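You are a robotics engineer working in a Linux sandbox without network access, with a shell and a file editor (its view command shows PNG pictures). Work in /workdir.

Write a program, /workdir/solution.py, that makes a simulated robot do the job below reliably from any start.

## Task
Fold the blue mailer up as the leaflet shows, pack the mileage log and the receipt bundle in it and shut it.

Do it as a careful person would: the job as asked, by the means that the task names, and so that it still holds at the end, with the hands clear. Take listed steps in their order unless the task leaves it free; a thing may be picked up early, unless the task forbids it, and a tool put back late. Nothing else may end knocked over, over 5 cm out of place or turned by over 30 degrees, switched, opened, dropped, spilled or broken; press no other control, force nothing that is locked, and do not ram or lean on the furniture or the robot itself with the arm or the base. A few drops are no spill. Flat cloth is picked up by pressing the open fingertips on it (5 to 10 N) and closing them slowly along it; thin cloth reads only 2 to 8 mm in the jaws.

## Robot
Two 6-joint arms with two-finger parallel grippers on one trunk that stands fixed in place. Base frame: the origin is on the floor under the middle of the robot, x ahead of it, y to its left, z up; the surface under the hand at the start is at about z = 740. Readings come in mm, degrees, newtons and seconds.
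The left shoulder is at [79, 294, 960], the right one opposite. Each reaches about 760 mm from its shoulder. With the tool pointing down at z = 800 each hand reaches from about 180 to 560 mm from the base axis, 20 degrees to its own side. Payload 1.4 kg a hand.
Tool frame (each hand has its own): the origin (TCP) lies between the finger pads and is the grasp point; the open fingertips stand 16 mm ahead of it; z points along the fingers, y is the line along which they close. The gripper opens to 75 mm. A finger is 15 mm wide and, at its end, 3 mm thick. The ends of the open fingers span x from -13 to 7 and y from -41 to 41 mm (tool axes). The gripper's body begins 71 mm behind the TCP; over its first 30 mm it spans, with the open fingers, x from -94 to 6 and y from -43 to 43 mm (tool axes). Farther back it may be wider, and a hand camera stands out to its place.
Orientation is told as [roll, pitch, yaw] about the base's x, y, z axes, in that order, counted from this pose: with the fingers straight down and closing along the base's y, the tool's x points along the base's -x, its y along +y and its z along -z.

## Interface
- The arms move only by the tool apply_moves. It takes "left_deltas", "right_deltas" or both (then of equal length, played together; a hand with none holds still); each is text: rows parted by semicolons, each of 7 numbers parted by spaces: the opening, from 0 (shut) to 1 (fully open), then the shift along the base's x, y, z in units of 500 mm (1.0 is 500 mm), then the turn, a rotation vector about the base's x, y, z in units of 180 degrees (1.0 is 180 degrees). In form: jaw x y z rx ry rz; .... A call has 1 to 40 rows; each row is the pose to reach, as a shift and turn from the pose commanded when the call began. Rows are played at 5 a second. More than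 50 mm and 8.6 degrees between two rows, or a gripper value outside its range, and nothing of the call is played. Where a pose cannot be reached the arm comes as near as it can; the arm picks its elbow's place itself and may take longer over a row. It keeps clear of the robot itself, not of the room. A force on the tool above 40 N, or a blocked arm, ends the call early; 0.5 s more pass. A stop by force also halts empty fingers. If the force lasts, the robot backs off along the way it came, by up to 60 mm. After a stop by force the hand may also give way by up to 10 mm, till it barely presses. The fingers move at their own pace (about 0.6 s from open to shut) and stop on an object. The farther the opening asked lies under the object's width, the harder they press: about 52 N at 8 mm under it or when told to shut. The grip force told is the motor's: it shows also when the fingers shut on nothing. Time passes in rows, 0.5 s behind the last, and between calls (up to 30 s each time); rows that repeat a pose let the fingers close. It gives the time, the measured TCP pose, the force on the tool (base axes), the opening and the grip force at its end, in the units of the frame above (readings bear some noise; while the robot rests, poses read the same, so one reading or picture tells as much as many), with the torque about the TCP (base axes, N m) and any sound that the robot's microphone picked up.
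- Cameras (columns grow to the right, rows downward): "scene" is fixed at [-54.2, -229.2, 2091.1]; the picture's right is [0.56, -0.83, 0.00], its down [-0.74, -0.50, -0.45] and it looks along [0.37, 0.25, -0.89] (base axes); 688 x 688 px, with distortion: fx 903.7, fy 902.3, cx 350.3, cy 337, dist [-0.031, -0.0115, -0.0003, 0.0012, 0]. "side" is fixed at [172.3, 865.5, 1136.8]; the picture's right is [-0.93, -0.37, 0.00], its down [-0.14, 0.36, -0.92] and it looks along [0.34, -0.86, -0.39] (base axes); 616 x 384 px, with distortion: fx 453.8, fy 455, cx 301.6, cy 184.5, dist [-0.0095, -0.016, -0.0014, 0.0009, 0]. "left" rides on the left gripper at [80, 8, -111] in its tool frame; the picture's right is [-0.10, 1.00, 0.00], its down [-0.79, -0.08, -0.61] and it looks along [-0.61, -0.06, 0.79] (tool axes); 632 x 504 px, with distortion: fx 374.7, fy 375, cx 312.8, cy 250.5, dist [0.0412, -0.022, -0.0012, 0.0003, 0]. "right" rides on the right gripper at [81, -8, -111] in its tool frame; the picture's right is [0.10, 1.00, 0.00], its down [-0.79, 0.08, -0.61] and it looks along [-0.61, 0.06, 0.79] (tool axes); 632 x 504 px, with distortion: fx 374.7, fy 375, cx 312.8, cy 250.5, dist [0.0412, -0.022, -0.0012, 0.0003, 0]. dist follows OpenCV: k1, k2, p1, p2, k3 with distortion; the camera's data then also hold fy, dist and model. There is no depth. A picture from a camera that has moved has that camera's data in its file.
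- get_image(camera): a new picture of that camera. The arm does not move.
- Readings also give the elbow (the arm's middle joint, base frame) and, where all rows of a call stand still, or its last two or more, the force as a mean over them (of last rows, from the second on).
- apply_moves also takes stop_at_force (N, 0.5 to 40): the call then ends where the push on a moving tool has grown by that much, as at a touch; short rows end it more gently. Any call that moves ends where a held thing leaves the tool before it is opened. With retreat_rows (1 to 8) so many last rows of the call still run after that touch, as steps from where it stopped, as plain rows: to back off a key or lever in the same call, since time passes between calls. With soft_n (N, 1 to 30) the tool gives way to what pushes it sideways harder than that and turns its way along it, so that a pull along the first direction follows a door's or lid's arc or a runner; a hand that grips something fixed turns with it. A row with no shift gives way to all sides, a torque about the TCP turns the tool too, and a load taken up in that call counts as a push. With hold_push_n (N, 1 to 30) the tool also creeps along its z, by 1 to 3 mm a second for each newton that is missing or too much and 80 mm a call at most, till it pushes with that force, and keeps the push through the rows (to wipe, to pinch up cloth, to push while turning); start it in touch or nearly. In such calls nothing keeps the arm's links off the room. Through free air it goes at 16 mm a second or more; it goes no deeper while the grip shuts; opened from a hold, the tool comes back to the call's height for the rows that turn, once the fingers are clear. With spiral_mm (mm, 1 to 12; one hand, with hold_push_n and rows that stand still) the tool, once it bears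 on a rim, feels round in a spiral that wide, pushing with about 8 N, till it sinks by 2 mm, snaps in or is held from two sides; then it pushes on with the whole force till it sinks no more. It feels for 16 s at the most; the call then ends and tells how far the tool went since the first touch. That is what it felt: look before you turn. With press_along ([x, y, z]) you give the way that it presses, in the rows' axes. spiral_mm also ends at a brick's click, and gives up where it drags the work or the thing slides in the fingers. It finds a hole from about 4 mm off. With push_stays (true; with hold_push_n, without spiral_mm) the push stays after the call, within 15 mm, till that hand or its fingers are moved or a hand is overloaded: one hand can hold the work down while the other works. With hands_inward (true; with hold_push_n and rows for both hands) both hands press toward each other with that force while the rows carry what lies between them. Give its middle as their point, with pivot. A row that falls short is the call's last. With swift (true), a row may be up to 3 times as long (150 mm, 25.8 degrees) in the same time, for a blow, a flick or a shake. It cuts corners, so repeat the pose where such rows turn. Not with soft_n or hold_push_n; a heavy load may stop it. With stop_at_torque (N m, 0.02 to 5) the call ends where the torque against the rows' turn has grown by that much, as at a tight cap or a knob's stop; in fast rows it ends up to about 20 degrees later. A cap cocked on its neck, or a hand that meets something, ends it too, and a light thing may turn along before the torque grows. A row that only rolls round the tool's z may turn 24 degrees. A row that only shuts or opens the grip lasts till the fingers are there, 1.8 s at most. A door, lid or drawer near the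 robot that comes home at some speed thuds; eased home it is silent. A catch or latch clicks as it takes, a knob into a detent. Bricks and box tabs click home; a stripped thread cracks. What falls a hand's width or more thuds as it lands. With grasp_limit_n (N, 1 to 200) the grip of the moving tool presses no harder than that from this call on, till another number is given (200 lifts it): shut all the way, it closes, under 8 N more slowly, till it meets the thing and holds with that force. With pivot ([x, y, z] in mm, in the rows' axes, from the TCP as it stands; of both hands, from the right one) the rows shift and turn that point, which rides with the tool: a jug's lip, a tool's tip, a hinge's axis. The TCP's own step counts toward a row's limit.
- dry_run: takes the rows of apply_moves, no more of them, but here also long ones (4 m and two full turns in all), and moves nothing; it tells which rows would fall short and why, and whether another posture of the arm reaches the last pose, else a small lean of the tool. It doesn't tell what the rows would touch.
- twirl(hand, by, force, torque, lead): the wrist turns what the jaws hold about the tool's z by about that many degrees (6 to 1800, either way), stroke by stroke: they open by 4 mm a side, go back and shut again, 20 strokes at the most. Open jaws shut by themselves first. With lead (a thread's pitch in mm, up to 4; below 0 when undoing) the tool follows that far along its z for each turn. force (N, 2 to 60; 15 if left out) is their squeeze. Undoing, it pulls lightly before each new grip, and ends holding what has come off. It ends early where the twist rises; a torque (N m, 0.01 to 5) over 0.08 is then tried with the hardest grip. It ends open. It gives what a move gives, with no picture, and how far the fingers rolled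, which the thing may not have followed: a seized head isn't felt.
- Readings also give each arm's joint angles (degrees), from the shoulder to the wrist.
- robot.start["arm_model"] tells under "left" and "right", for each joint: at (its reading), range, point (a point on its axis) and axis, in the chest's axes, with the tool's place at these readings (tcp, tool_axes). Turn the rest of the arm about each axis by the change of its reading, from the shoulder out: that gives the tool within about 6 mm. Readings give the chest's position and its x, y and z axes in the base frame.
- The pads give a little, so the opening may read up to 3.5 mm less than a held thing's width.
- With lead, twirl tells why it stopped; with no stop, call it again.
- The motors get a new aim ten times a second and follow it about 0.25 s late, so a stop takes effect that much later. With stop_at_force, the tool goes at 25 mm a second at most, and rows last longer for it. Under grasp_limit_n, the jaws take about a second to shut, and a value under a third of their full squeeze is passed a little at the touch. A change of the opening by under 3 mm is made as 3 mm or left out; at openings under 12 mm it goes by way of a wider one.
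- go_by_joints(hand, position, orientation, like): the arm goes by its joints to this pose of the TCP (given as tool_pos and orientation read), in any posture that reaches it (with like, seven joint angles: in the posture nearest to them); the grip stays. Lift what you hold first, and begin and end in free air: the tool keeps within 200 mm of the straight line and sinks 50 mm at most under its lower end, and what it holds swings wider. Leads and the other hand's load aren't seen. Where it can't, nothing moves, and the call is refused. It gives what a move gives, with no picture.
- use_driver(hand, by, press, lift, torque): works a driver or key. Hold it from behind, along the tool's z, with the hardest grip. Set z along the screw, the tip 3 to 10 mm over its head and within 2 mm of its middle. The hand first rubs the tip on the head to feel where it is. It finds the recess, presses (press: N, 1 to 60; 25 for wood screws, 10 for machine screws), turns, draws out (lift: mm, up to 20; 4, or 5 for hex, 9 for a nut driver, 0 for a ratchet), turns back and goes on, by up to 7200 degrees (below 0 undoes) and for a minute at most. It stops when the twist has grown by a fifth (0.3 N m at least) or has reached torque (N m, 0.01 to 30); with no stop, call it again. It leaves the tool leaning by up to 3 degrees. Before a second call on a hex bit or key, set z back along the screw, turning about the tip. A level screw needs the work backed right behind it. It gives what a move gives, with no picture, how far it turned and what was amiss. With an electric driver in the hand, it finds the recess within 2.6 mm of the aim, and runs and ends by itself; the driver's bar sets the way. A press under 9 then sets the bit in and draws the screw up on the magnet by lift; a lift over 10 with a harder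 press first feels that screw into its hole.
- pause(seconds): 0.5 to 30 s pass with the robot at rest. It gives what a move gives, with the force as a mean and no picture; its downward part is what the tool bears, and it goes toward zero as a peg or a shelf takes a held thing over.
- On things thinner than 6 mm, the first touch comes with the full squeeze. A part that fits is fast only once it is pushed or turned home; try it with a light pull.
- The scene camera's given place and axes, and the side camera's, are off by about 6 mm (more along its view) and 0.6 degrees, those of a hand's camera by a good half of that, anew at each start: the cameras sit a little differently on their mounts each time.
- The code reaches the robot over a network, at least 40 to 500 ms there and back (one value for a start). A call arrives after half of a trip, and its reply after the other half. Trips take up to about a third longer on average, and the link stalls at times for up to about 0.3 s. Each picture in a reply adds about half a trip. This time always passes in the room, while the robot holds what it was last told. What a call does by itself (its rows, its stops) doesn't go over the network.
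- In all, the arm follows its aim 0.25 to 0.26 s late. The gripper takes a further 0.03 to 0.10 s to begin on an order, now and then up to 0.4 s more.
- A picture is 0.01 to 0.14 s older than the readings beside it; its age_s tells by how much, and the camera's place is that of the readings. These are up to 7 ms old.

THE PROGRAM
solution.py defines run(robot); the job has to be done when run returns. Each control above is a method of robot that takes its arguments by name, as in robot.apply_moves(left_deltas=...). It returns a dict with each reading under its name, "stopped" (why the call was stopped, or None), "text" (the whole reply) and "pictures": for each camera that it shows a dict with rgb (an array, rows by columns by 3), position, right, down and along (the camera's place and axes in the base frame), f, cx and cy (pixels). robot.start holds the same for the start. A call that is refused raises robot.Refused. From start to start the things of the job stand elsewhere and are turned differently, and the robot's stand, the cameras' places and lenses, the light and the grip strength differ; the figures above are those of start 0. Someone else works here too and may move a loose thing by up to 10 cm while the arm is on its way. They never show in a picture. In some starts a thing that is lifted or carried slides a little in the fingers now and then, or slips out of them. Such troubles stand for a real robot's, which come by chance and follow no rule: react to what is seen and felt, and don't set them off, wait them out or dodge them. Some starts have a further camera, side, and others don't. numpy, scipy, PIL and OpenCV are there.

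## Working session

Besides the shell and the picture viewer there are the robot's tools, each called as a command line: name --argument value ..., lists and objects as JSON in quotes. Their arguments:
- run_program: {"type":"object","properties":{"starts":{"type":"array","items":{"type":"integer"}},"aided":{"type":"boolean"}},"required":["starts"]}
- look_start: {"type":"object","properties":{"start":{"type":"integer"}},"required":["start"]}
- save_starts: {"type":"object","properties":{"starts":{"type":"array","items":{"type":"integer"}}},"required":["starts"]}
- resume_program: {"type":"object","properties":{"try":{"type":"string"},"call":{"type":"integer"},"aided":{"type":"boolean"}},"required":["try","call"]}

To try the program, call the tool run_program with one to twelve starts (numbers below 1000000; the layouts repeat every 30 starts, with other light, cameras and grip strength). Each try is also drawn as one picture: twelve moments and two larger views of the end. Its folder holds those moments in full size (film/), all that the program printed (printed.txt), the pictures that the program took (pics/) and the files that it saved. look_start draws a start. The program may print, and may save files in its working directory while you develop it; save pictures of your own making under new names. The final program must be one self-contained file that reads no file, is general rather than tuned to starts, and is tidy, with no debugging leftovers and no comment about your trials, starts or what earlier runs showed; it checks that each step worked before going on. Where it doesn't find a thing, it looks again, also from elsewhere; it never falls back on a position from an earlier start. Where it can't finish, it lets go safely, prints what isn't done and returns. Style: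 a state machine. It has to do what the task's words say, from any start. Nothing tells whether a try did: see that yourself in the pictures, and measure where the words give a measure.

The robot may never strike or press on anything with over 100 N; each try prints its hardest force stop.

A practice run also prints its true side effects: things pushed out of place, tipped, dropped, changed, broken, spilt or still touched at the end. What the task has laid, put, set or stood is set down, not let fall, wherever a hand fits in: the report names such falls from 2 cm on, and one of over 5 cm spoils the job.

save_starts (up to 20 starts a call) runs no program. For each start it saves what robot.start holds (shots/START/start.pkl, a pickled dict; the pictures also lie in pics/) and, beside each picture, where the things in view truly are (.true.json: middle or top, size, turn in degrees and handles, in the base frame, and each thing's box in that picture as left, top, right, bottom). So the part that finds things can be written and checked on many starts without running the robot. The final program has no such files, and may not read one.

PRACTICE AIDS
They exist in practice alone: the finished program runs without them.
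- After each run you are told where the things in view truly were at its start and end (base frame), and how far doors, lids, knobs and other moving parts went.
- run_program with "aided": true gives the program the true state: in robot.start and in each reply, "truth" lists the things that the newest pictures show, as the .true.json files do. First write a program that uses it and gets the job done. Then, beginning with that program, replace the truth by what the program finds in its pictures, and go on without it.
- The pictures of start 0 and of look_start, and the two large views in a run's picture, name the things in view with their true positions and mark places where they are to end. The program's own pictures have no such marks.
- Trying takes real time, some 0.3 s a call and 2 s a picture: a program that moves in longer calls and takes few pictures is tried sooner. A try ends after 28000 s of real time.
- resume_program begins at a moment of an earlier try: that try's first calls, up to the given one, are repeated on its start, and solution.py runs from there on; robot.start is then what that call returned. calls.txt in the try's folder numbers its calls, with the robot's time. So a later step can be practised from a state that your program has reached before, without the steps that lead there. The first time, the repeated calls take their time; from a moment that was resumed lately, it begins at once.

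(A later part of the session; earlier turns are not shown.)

View /workdir/pics/sheet0.png

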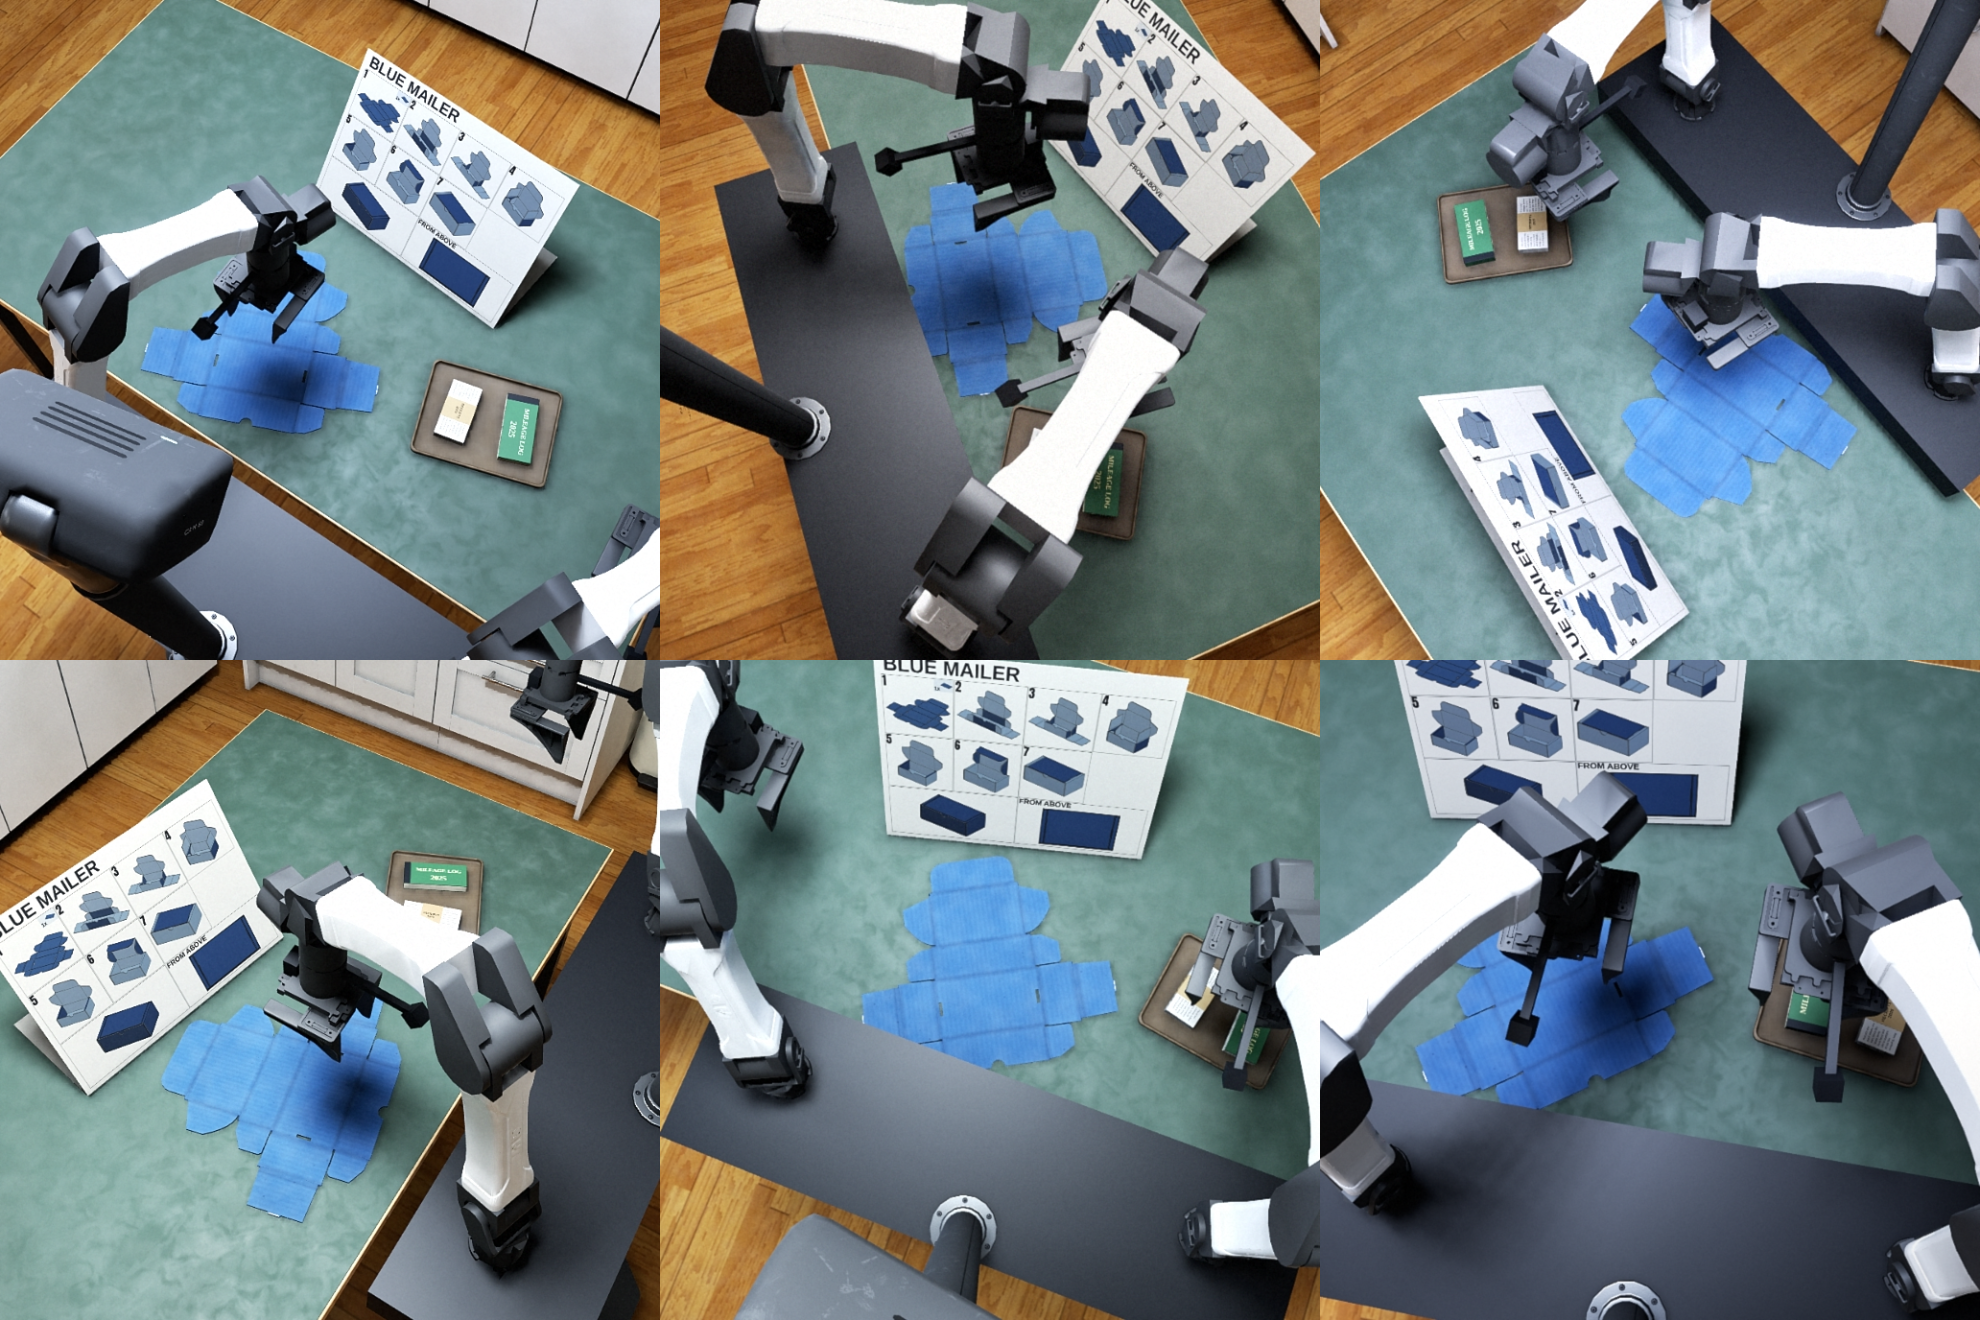

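View /workdir/pics/leaf.png

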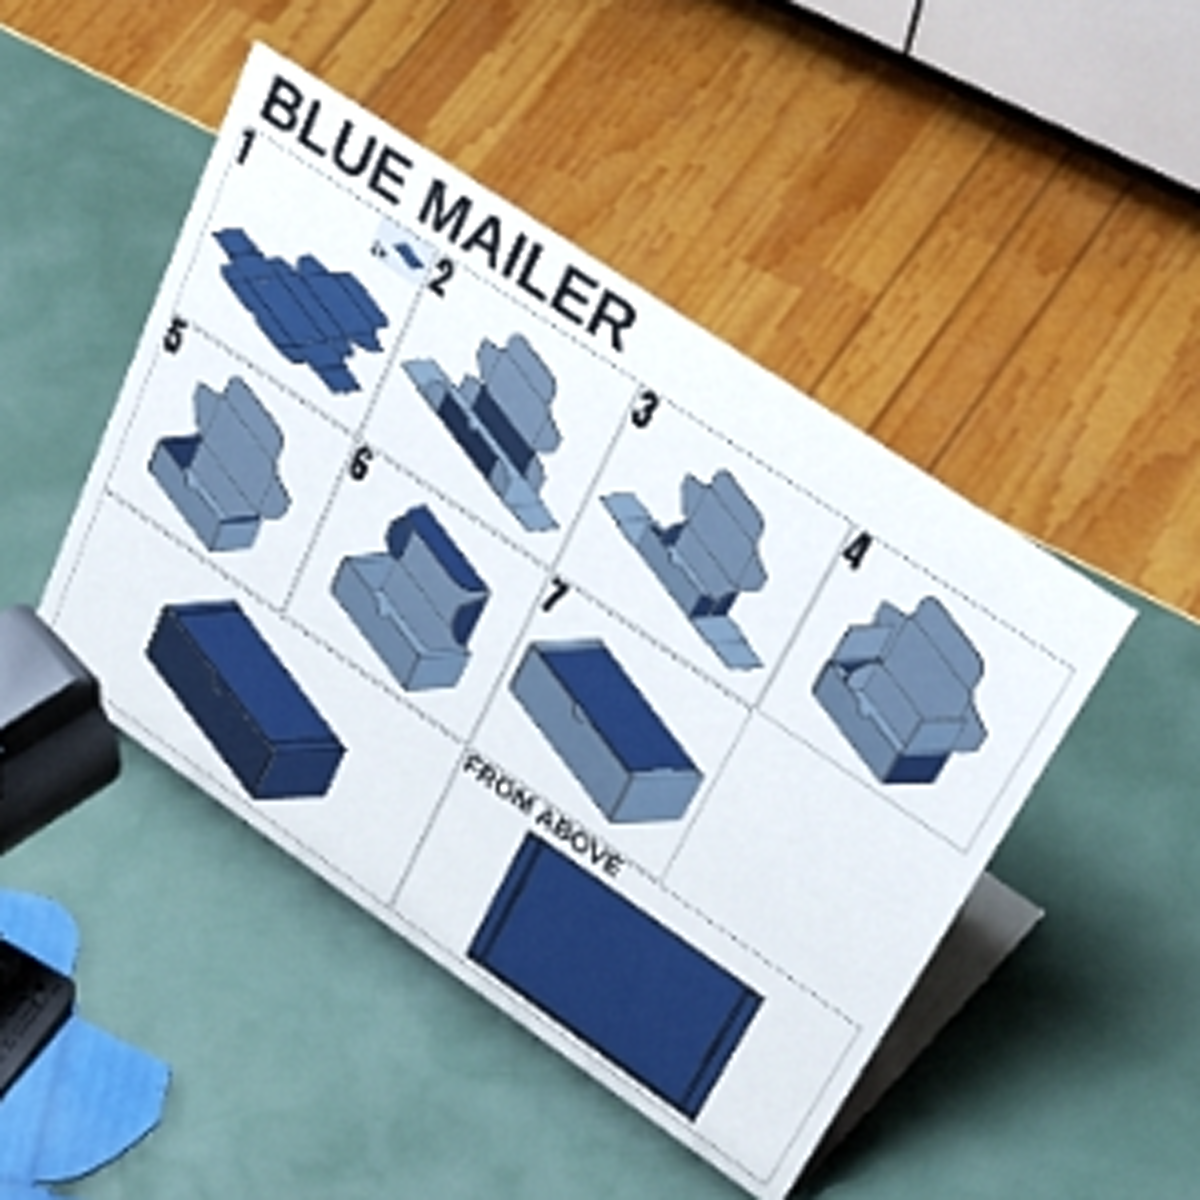

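View /workdir/pics/sheet6.png

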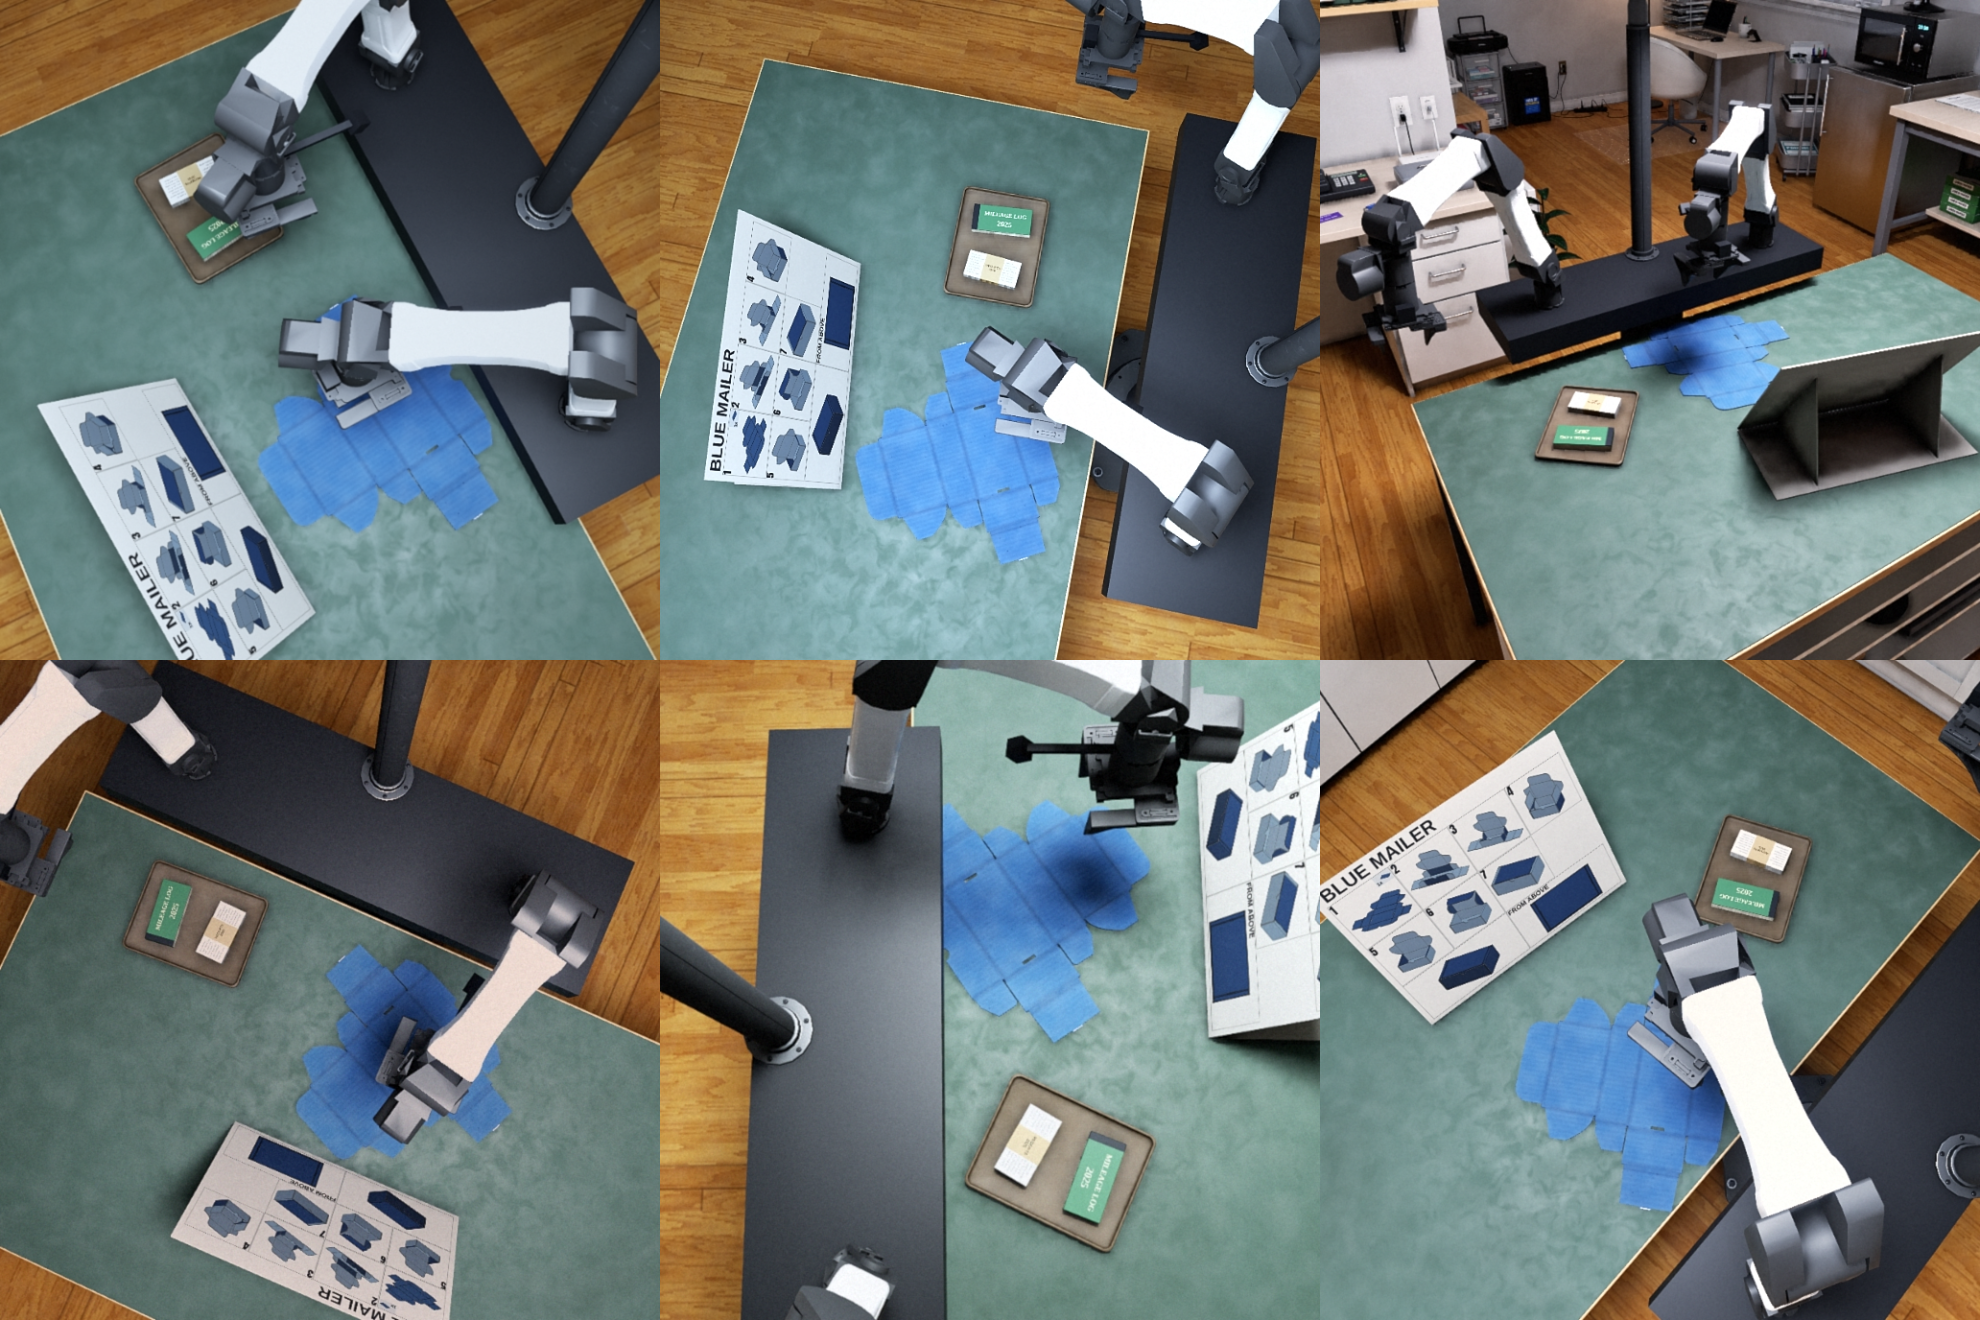

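View /workdir/pics/sheet12.png

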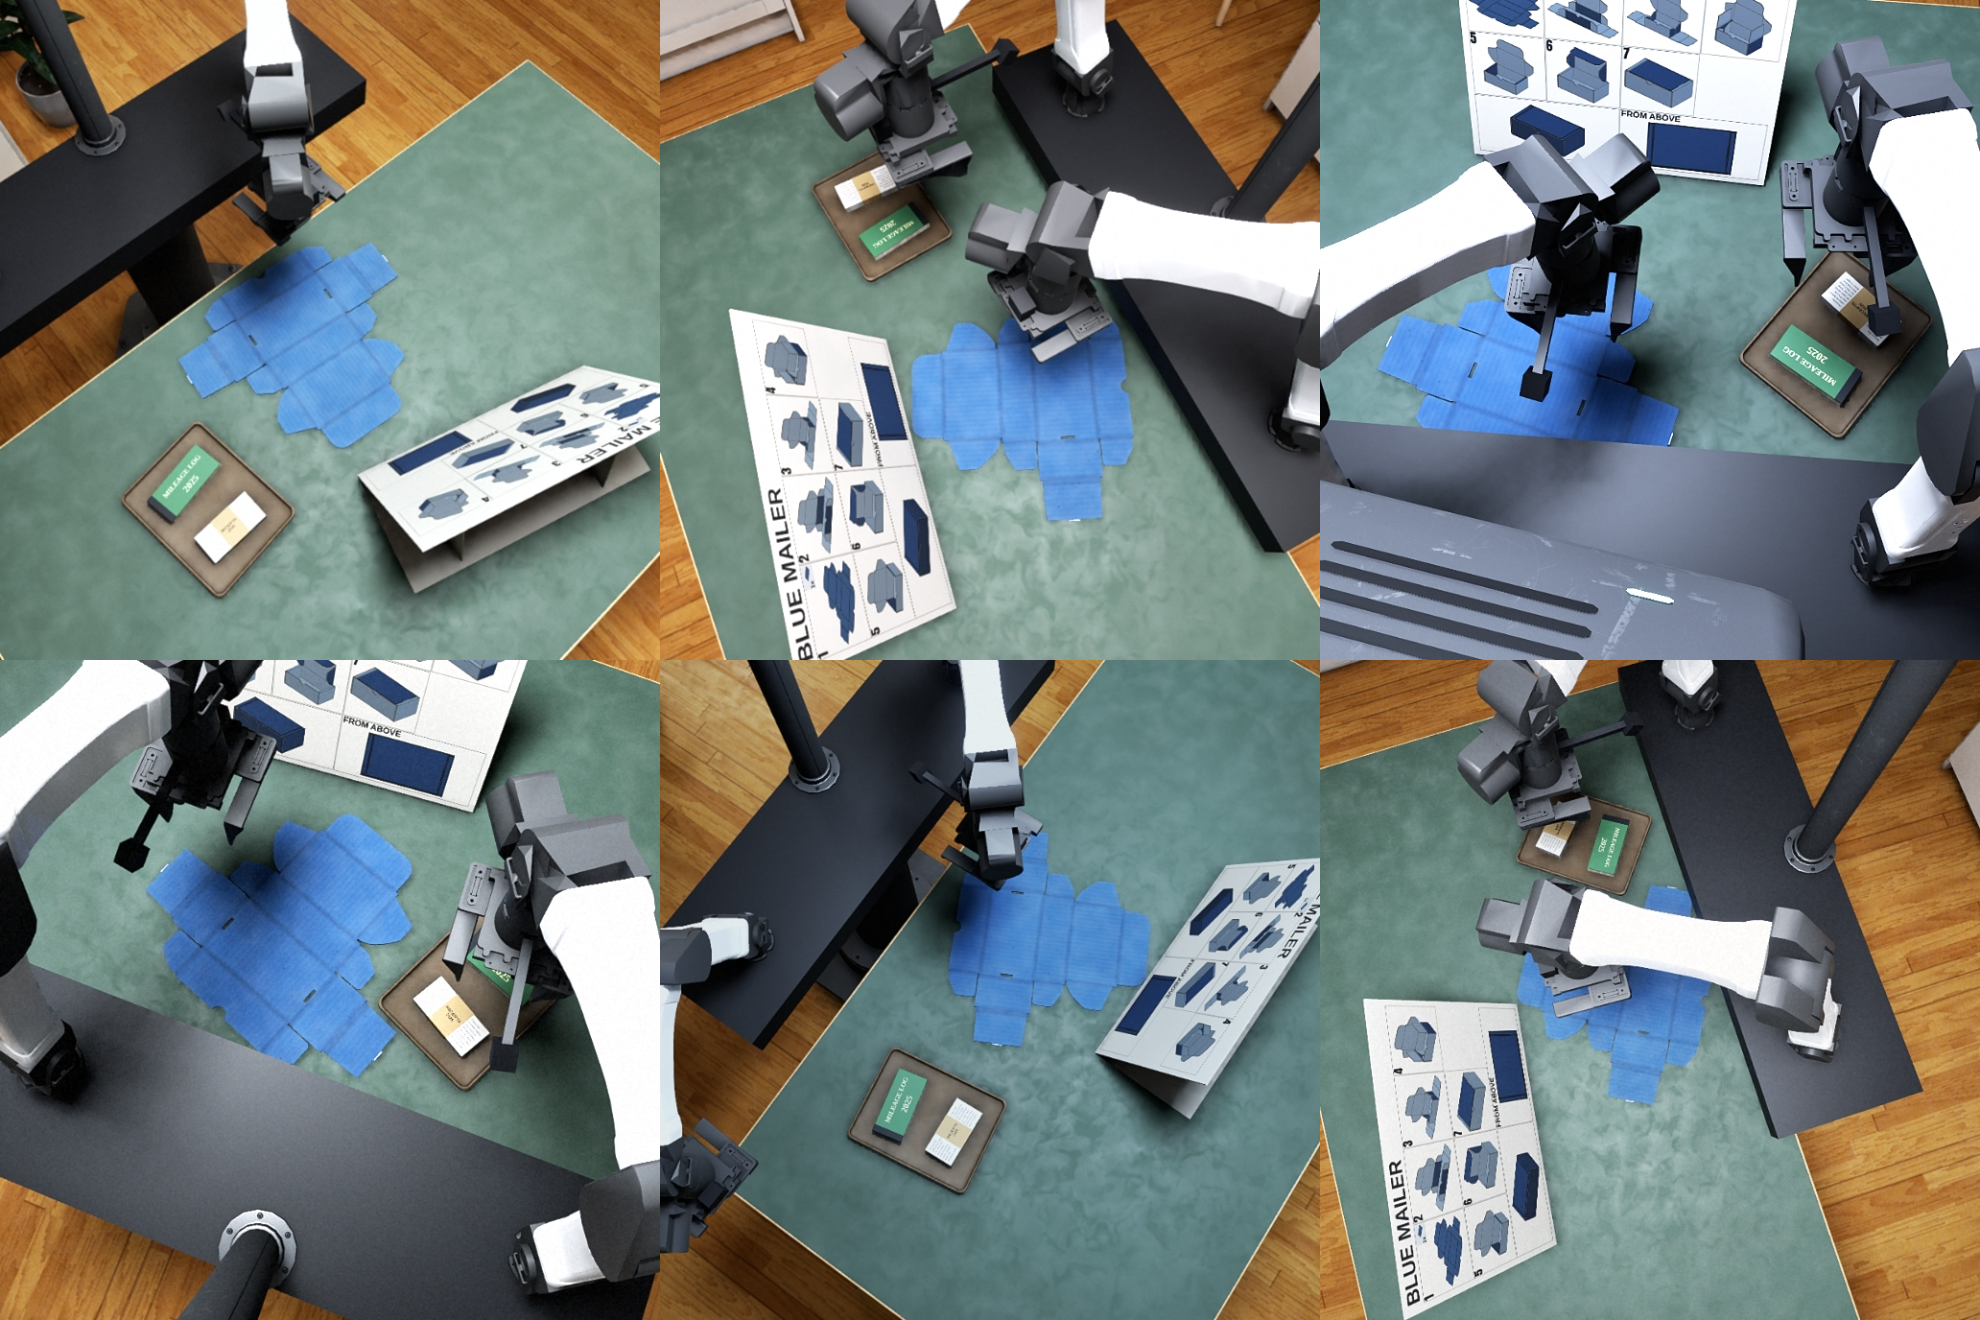

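```bash
cd /workdir; python3 - <<'E'
import json,pickle,glob,numpy as np
from collections import defaultdict
D=defaultdict(list)
for i in range(30):
    T={}
    for f in glob.glob(f'shots/{i}/pics/*.true.json'):
        for t in json.load(open(f))['things']: T[t['name']]=t
    m=T['blue mailer']
    # yaw refine
    a=np.radians(m['yaw']+90)
    if 'blue mailer left outer wall' in T and 'blue mailer right outer wall' in T:
        d=np.array(T['blue mailer left outer wall']['centre'])-T['blue mailer right outer wall']['centre']
        a=np.arctan2(d[1],d[0])-np.pi/2
    R=np.array([[np.cos(a),-np.sin(a),0],[np.sin(a),np.cos(a),0],[0,0,1]])
    c=np.array(m['centre'])
    for n,t in T.items():
        for k in ('centre','pivot','top'):
            if k in t and n.startswith('blue'): D[n,k].append(R.T@(np.array(t[k])-c))
        if 'handles' in t: D[n,'h'].append(R.T@(np.array(t['handles'][0])-c))
        if 'axis' in t: D[n,'axis'].append(R.T@np.array(t['axis'])); D[n,'so'].append(t['shut_open']+[t['now']])
        if not n.startswith('blue'): D[n,'n'].append([0,0,0])
for k in sorted(D): print(k,len(D[k]),np.mean(D[k],0).round(1),np.std(D[k],0).round(1))
E
```

```text
('blue mailer', 'centre') 30 [0. 0. 0.] [0. 0. 0.]
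('blue mailer back wall', 'axis') 29 [ 0. -1.  0.] [0. 0. 0.]
('blue mailer back wall', 'centre') 29 [74.1 -0.   0. ] [0.4 0.4 0. ]
('blue mailer back wall', 'pivot') 29 [46.4  0.   0. ] [0.5 0.5 0. ]
('blue mailer back wall', 'so') 29 [90.  0.  0.] [0. 0. 0.]
('blue mailer front wall', 'axis') 29 [-0.  1.  0.] [0. 0. 0.]
('blue mailer front wall', 'centre') 29 [-73.8  -0.    0. ] [0.4 0.4 0. ]
('blue mailer front wall', 'pivot') 29 [-46.5  -0.    0. ] [0.4 0.4 0. ]
('blue mailer front wall', 'so') 29 [90.  0.  0.] [0. 0. 0.]
('blue mailer inside', 'top') 30 [3.8 0.  2. ] [0.4 0.3 0. ]
('blue mailer left back ear', 'axis') 30 [1. 0. 0.] [0. 0. 0.]
('blue mailer left back ear', 'centre') 30 [ 72.3 100.    0. ] [0.4 0.5 0. ]
('blue mailer left back ear', 'h') 30 [ 68.7 114.4   0. ] [0.4 0.5 0. ]
('blue mailer left back ear', 'pivot') 30 [74.7 79.9  0. ] [0.4 0.4 0. ]
('blue mailer left back ear', 'so') 30 [90.  0.  0.] [0. 0. 0.]
('blue mailer left front ear', 'axis') 24 [1. 0. 0.] [0. 0. 0.]
('blue mailer left front ear', 'centre') 24 [-72.5  99.9   0. ] [0.4 0.5 0. ]
('blue mailer left front ear', 'h') 24 [-68.8 114.3   0. ] [0.4 0.4 0. ]
('blue mailer left front ear', 'pivot') 24 [-74.7  79.8   0. ] [0.4 0.5 0. ]
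('blue mailer left front ear', 'so') 24 [90.  0.  0.] [0. 0. 0.]
('blue mailer left inner wall', 'axis') 13 [1. 0. 0.] [0. 0. 0.]
('blue mailer left inner wall', 'centre') 13 [ -0.2 172.1   0. ] [0.5 0.3 0. ]
('blue mailer left inner wall', 'h') 13 [ -0.2 191.2   0. ] [0.5 0.4 0. ]
('blue mailer left inner wall', 'pivot') 13 [ -0.3 145.2   0. ] [0.4 0.3 0. ]
('blue mailer left inner wall', 'so') 13 [90.  0.  0.] [0. 0. 0.]
('blue mailer left lid wing', 'axis') 11 [1. 0. 0.] [0. 0. 0.]
('blue mailer left lid wing', 'centre') 11 [146.3  92.    0. ] [0.4 0.7 0. ]
('blue mailer left lid wing', 'h') 11 [155.1 110.3   0. ] [0.5 0.6 0. ]
('blue mailer left lid wing', 'pivot') 11 [144.6  72.1   0. ] [0.4 0.4 0. ]
('blue mailer left lid wing', 'so') 11 [90.  0.  0.] [0. 0. 0.]
('blue mailer left outer wall', 'axis') 28 [1. 0. 0.] [0. 0. 0.]
('blue mailer left outer wall', 'centre') 28 [-1.00e-01  1.11e+02  0.00e+00] [0.3 0.3 0. ]
('blue mailer left outer wall', 'pivot') 28 [-0.  83.3  0. ] [0.4 0.4 0. ]
('blue mailer left outer wall', 'so') 28 [90.  0.  0.] [0. 0. 0.]
('blue mailer left wall top', 'axis') 19 [ 1. -0.  0.] [0. 0. 0.]
('blue mailer left wall top', 'centre') 19 [-1.000e-01  1.418e+02  0.000e+00] [0.5 0.3 0. ]
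('blue mailer left wall top', 'pivot') 19 [ -0.2 138.3   0. ] [0.5 0.5 0. ]
('blue mailer left wall top', 'so') 19 [90.  0.  0.] [0. 0. 0.]
('blue mailer lid', 'axis') 19 [ 0. -1.  0.] [0. 0. 0.]
('blue mailer lid', 'centre') 19 [146.4  -0.2   0. ] [0.4 0.7 0. ]
('blue mailer lid', 'pivot') 19 [ 1.015e+02 -1.000e-01  0.000e+00] [0.3 0.6 0. ]
('blue mailer lid', 'so') 19 [90.  0.  0.] [0. 0. 0.]
('blue mailer right back ear', 'axis') 30 [-1. -0.  0.] [0. 0. 0.]
('blue mailer right back ear', 'centre') 30 [ 72.4 -99.8   0. ] [0.5 0.5 0. ]
('blue mailer right back ear', 'h') 30 [  68.8 -114.4    0. ] [0.5 0.4 0. ]
('blue mailer right back ear', 'pivot') 30 [ 74.7 -79.8   0. ] [0.5 0.5 0. ]
('blue mailer right back ear', 'so') 30 [90.  0.  0.] [0. 0. 0.]
('blue mailer right front ear', 'axis') 23 [-1. -0.  0.] [0. 0. 0.]
('blue mailer right front ear', 'centre') 23 [ -72.4 -100.     0. ] [0.4 0.4 0. ]
('blue mailer right front ear', 'h') 23 [ -68.7 -114.5    0. ] [0.4 0.3 0. ]
('blue mailer right front ear', 'pivot') 23 [-74.7 -79.9   0. ] [0.4 0.3 0. ]
('blue mailer right front ear', 'so') 23 [90.  0.  0.] [0. 0. 0.]
('blue mailer right inner wall', 'axis') 22 [-1. -0.  0.] [0. 0. 0.]
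('blue mailer right inner wall', 'centre') 22 [ 1.000e-01 -1.719e+02  0.000e+00] [0.7 0.3 0. ]
('blue mailer right inner wall', 'h') 22 [ 1.000e-01 -1.912e+02  0.000e+00] [0.7 0.4 0. ]
('blue mailer right inner wall', 'pivot') 22 [ 1.000e-01 -1.451e+02  0.000e+00] [0.6 0.4 0. ]
('blue mailer right inner wall', 'so') 22 [90.  0.  0.] [0. 0. 0.]
('blue mailer right lid wing', 'axis') 15 [-1. -0.  0.] [0. 0. 0.]
('blue mailer right lid wing', 'centre') 15 [146.3 -91.6   0. ] [0.5 0.4 0. ]
('blue mailer right lid wing', 'h') 15 [ 155.4 -110.     0. ] [0.5 0.6 0. ]
('blue mailer right lid wing', 'pivot') 15 [144.9 -72.    0. ] [0.5 0.7 0. ]
('blue mailer right lid wing', 'so') 15 [90.  0.  0.] [0. 0. 0.]
('blue mailer right outer wall', 'axis') 29 [-1. -0.  0.] [0. 0. 0.]
('blue mailer right outer wall', 'centre') 29 [  -0.  -111.1    0. ] [0.4 0.4 0. ]
('blue mailer right outer wall', 'pivot') 29 [  0.  -83.3   0. ] [0.5 0.4 0. ]
('blue mailer right outer wall', 'so') 29 [90.  0.  0.] [0. 0. 0.]
('blue mailer right wall top', 'axis') 25 [-1. -0.  0.] [0. 0. 0.]
('blue mailer right wall top', 'centre') 25 [ 1.000e-01 -1.419e+02  0.000e+00] [0.6 0.4 0. ]
('blue mailer right wall top', 'pivot') 25 [ 1.000e-01 -1.383e+02  0.000e+00] [0.6 0.4 0. ]
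('blue mailer right wall top', 'so') 25 [90.  0.  0.] [0. 0. 0.]
('blue mailer tuck flap', 'axis') 5 [ 0. -1.  0.] [0. 0. 0.]
('blue mailer tuck flap', 'centre') 5 [215.2   0.8   0. ] [0.2 0.8 0. ]
('blue mailer tuck flap', 'h') 5 [231.2   0.7   0. ] [0.3 0.7 0. ]
('blue mailer tuck flap', 'pivot') 5 [191.    0.6   0. ] [0.1 0.8 0. ]
('blue mailer tuck flap', 'so') 5 [90.  0.  0.] [0. 0. 0.]
('mileage log', 'n') 30 [0. 0. 0.] [0. 0. 0.]
('receipt bundle', 'n') 30 [0. 0. 0.] [0. 0. 0.]
('records tray', 'n') 9 [0. 0. 0.] [0. 0. 0.]
```

```bash
cd /workdir; cat > solution.py <<'E'
import time, os, numpy as np
def show(r):
    print({k:v for k,v in r.items() if k not in('pictures','text','truth','arm_model')}); print('TEXT',r['text']); print('PICS',{c:list(p) for c,p in r['pictures'].items()}, len(r.get('truth',[])))
def run(robot):
    print(os.getcwd(), os.listdir('.'), os.path.exists('/workdir/shots'), dir(robot))
    t=time.time()
    r=robot.apply_moves(left_deltas="1 0 0 -0.05 0 0 0; 1 0 0 -0.1 0 0 0; 0 0 0 -0.1 0 0 0; 0 0 0 -0.1 0 0 0")
    print(time.time()-t); show(r); t=time.time()
    r=robot.get_image(camera='left'); print(time.time()-t); show(r); print(r.get('truth')); t=time.time()
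    r=robot.dry_run(left_deltas="1 0 0 -0.05 0 0 0; 1 0.9 0 -0.1 0 0 0"); print(time.time()-t); print(r); t=time.time()
    r=robot.apply_moves(left_deltas=';'.join(f"0 0 0 {-0.02*i:.3f} 0 0 0" for i in range(1,20)),stop_at_force=6); print(time.time()-t); show(r); t=time.time()
    r=robot.pause(seconds=1); show(r)
    r=robot.get_image(camera='left');r=robot.get_image(camera='side')
    r=robot.apply_moves(left_deltas="0 0 0 0.05 0 0 0; 0 0 0 0.1 0 0 0"); show(r)
E
```

```text
(no output)
```

run_program --starts '[0]' --aided true

```text
start 0: the program ran to its end; ended at 13 s after 8 calls; force stops 0; side effects: none; picture: runs/003_start0/film.png
truly, at the start (base frame, mm): blue mailer middle [359.0, 214.0, 741.0], turned -68.0 degrees; mileage log middle [499.0, -200.0, 752.0], turned -160.0 degrees; blue mailer inside top [362.0, 215.0, 743.0], turned -68.0 degrees; receipt bundle middle [471.0, -104.0, 752.0], turned -169.0 degrees; blue mailer front wall middle [291.0, 186.0, 741.0], turned to 0.0 degrees (shut 90.0, open 0.0); blue mailer back wall middle [427.0, 242.0, 741.0], turned to -0.0 degrees (shut 90.0, open 0.0); blue mailer right outer wall middle [401.0, 111.0, 741.0], turned to -0.0 degrees (shut 90.0, open 0.0); blue mailer right front ear middle [330.0, 94.0, 741.0], turned to -0.0 degrees (shut 90.0, open 0.0); blue mailer left outer wall middle [316.0, 316.0, 741.0], turned to -0.0 degrees (shut 90.0, open 0.0); blue mailer right back ear middle [464.0, 149.0, 741.0], turned to 0.0 degrees (shut 90.0, open 0.0); blue mailer left front ear middle [254.0, 278.0, 741.0], turned to -0.0 degrees (shut 90.0, open 0.0); blue mailer right wall top middle [413.0, 82.0, 741.0], turned to -0.0 degrees (shut 90.0, open 0.0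); blue mailer left back ear middle [388.0, 333.0, 741.0], turned to 0.0 degrees (shut 90.0, open 0.0); blue mailer left wall top middle [305.0, 345.0, 741.0], turned to -0.0 degrees (shut 90.0, open 0.0); blue mailer right inner wall middle [424.0, 55.0, 741.0], turned to -0.0 degrees (shut 90.0, open 0.0); blue mailer lid middle [494.0, 269.0, 741.0], turned to -0.0 degrees (shut 90.0, open 0.0)
truly, at the end (base frame, mm): blue mailer middle [359.0, 214.0, 741.0], turned -68.0 degrees; mileage log middle [499.0, -200.0, 752.0], turned -160.0 degrees; blue mailer inside top [362.0, 215.0, 743.0], turned -68.0 degrees; receipt bundle middle [471.0, -104.0, 752.0], turned -169.0 degrees; blue mailer front wall middle [291.0, 185.0, 742.0], turned to 0.0 degrees (shut 90.0, open 0.0); blue mailer back wall middle [427.0, 242.0, 741.0], turned to -0.0 degrees (shut 90.0, open 0.0); blue mailer right outer wall middle [401.0, 111.0, 742.0], turned to 0.0 degrees (shut 90.0, open 0.0); blue mailer right front ear middle [330.0, 94.0, 742.0], turned to 0.0 degrees (shut 90.0, open 0.0); blue mailer left outer wall middle [316.0, 316.0, 742.0], turned to 0.0 degrees (shut 90.0, open 0.0); blue mailer right back ear middle [464.0, 149.0, 742.0], turned to 0.0 degrees (shut 90.0, open 0.0); blue mailer left front ear middle [254.0, 278.0, 742.0], turned to 0.0 degrees (shut 90.0, open 0.0); blue mailer right wall top middle [413.0, 82.0, 742.0], turned to -0.0 degrees (shut 90.0, open 0.0); blue mailer left back ear middle [388.0, 333.0, 742.0], turned to 0.0 degrees (shut 90.0, open 0.0); blue mailer left wall top middle [305.0, 345.0, 742.0], turned to -0.0 degrees (shut 90.0, open 0.0); blue mailer right inner wall middle [424.0, 55.0, 742.0], turned to -0.0 degrees (shut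 90.0, open 0.0); blue mailer lid middle [494.0, 269.0, 741.0], turned to 0.0 degrees (shut 90.0, open 0.0)
truly, parts that move: blue mailer front wall turns from 90 (shut) to 0 (open) degrees: 0 at the start, 0 to 0 on the way, 0 at the end; blue mailer back wall turns from 90 (shut) to 0 (open) degrees: -0 at the start, -0 to -0 on the way, -0 at the end; blue mailer right outer wall turns from 90 (shut) to 0 (open) degrees: -0 at the start, -0 to -0 on the way, 0 at the end; blue mailer right front ear turns from 90 (shut) to 0 (open) degrees: -0 at the start, -0 to -0 on the way, 0 at the end; blue mailer left outer wall turns from 90 (shut) to 0 (open) degrees: -0 at the start, -0 to -0 on the way, 0 at the end; blue mailer right back ear turns from 90 (shut) to 0 (open) degrees: 0 at the start, 0 to 0 on the way, 0 at the end; blue mailer left front ear turns from 90 (shut) to 0 (open) degrees: -0 at the start, -0 to -0 on the way, 0 at the end; blue mailer right wall top turns from 90 (shut) to 0 (open) degrees: -0 at the start, -0 to -0 on the way, -0 at the end
 0.0, 104.4, 69.2, 91.1, -25.3], 'right_elbow': [105.0, -320.9, 1221.9], 'chest position': [-0.0, 0.1, 959.9], 'chest axes': [[1.0, 0.0, 0.0], [0.0, 1.0, 0.0], [0.0, 0.0, 1.0]]}
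TEXT t: 11.4
left_tool_pos: [347.8, 192.2, 759.4]
left_orientation: [0.2, -0.5, 0.3]
left_ft_force: [-1.3, 0.2, 0.8]
left_mean force: [0.58, -0.38, 0.25]
left_torque: [-0.03, 0.0, 0.01]
left_width: 0.0
left_gripper_force: 40.5
left_joint angles: [18.1, 34.2, 0.0, 114.5, 30.8, 90.3, 18.4]
left_elbow: [220.1, 248.1, 1178.0]
right_tool_pos: [285.4, -431.2, 951.2]
right_orientation: [-0.9, 0.6, -0.1]
right_ft_force: [0.1, -0.1, -1.2]
right_mean force: [0.0, -0.01, -0.11]
right_torque: [0.06, 0.02, -0.01]
right_width: 75.0
right_gripper_force: 0.1
right_joint angles: [-25.4, 6.5, 0.0, 104.4, 69.2, 91.1, -25.3]
right_elbow: [105.0, -320.9, 1221.9]
chest position: [-0.0, 0.1, 959.9]
chest axes: [[1.0, 0.0, 0.0], [0.0, 1.0, 0.0], [0.0, 0.0, 1.0]]
PICS {} 16
{'stopped': None, 't': 12.9, 'left_tool_pos': [345.3, 193.1, 805.9], 'left_orientation': [0.3, -0.1, 0.1], 'left_ft_force': [-0.7, 1.0, -1.3], 'left_torque': [0.0, -0.04, 0.04], 'left_width': 0.0, 'left_gripper_force': 40.1, 'left_joint angles': [18.1, 27.5, 0.0, 112.2, 40.4, 90.3, 18.2], 'left_elbow': [195.0, 255.9, 1193.9], 'right_tool_pos': [285.4, -431.2, 951.2], 'right_orientation': [-0.9, 0.6, -0.1], 'right_ft_force': [0.3, 0.5, -0.3], 'right_torque': [0.01, -0.01, -0.03], 'right_width': 75.0, 'right_gripper_force': 0.0, 'right_joint angles': [-25.4, 6.5, 0.0, 104.4, 69.2, 91.1, -25.3], 'right_elbow': [105.0, -320.9, 1221.9], "left joints allow a turn about the tool's z of": [140.0, -100.0], 'chest position': [-0.0, 0.1, 959.9], 'chest axes': [[1.0, 0.0, 0.0], [0.0, 1.0, 0.0], [0.0, 0.0, 1.0]]}
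TEXT t: 12.9
left_tool_pos: [345.3, 193.1, 805.9]
left_orientation: [0.3, -0.1, 0.1]
left_ft_force: [-0.7, 1.0, -1.3]
left_torque: [0.0, -0.04, 0.04]
left_width: 0.0
left_gripper_force: 40.1
left_joint angles: [18.1, 27.5, 0.0, 112.2, 40.4, 90.3, 18.2]
left_elbow: [195.0, 255.9, 1193.9]
right_tool_pos: [285.4, -431.2, 951.2]
right_orientation: [-0.9, 0.6, -0.1]
right_ft_force: [0.3, 0.5, -0.3]
right_torque: [0.01, -0.01, -0.03]
right_width: 75.0
right_gripper_force: 0.0
right_joint angles: [-25.4, 6.5, 0.0, 104.4, 69.2, 91.1, -25.3]
right_elbow: [105.0, -320.9, 1221.9]
left joints allow a turn about the tool's z of: [140.0, -100.0]
chest position: [-0.0, 0.1, 959.9]
chest axes: [[1.0, 0.0, 0.0], [0.0, 1.0, 0.0], [0.0, 0.0, 1.0]]
PICS {} 16
```

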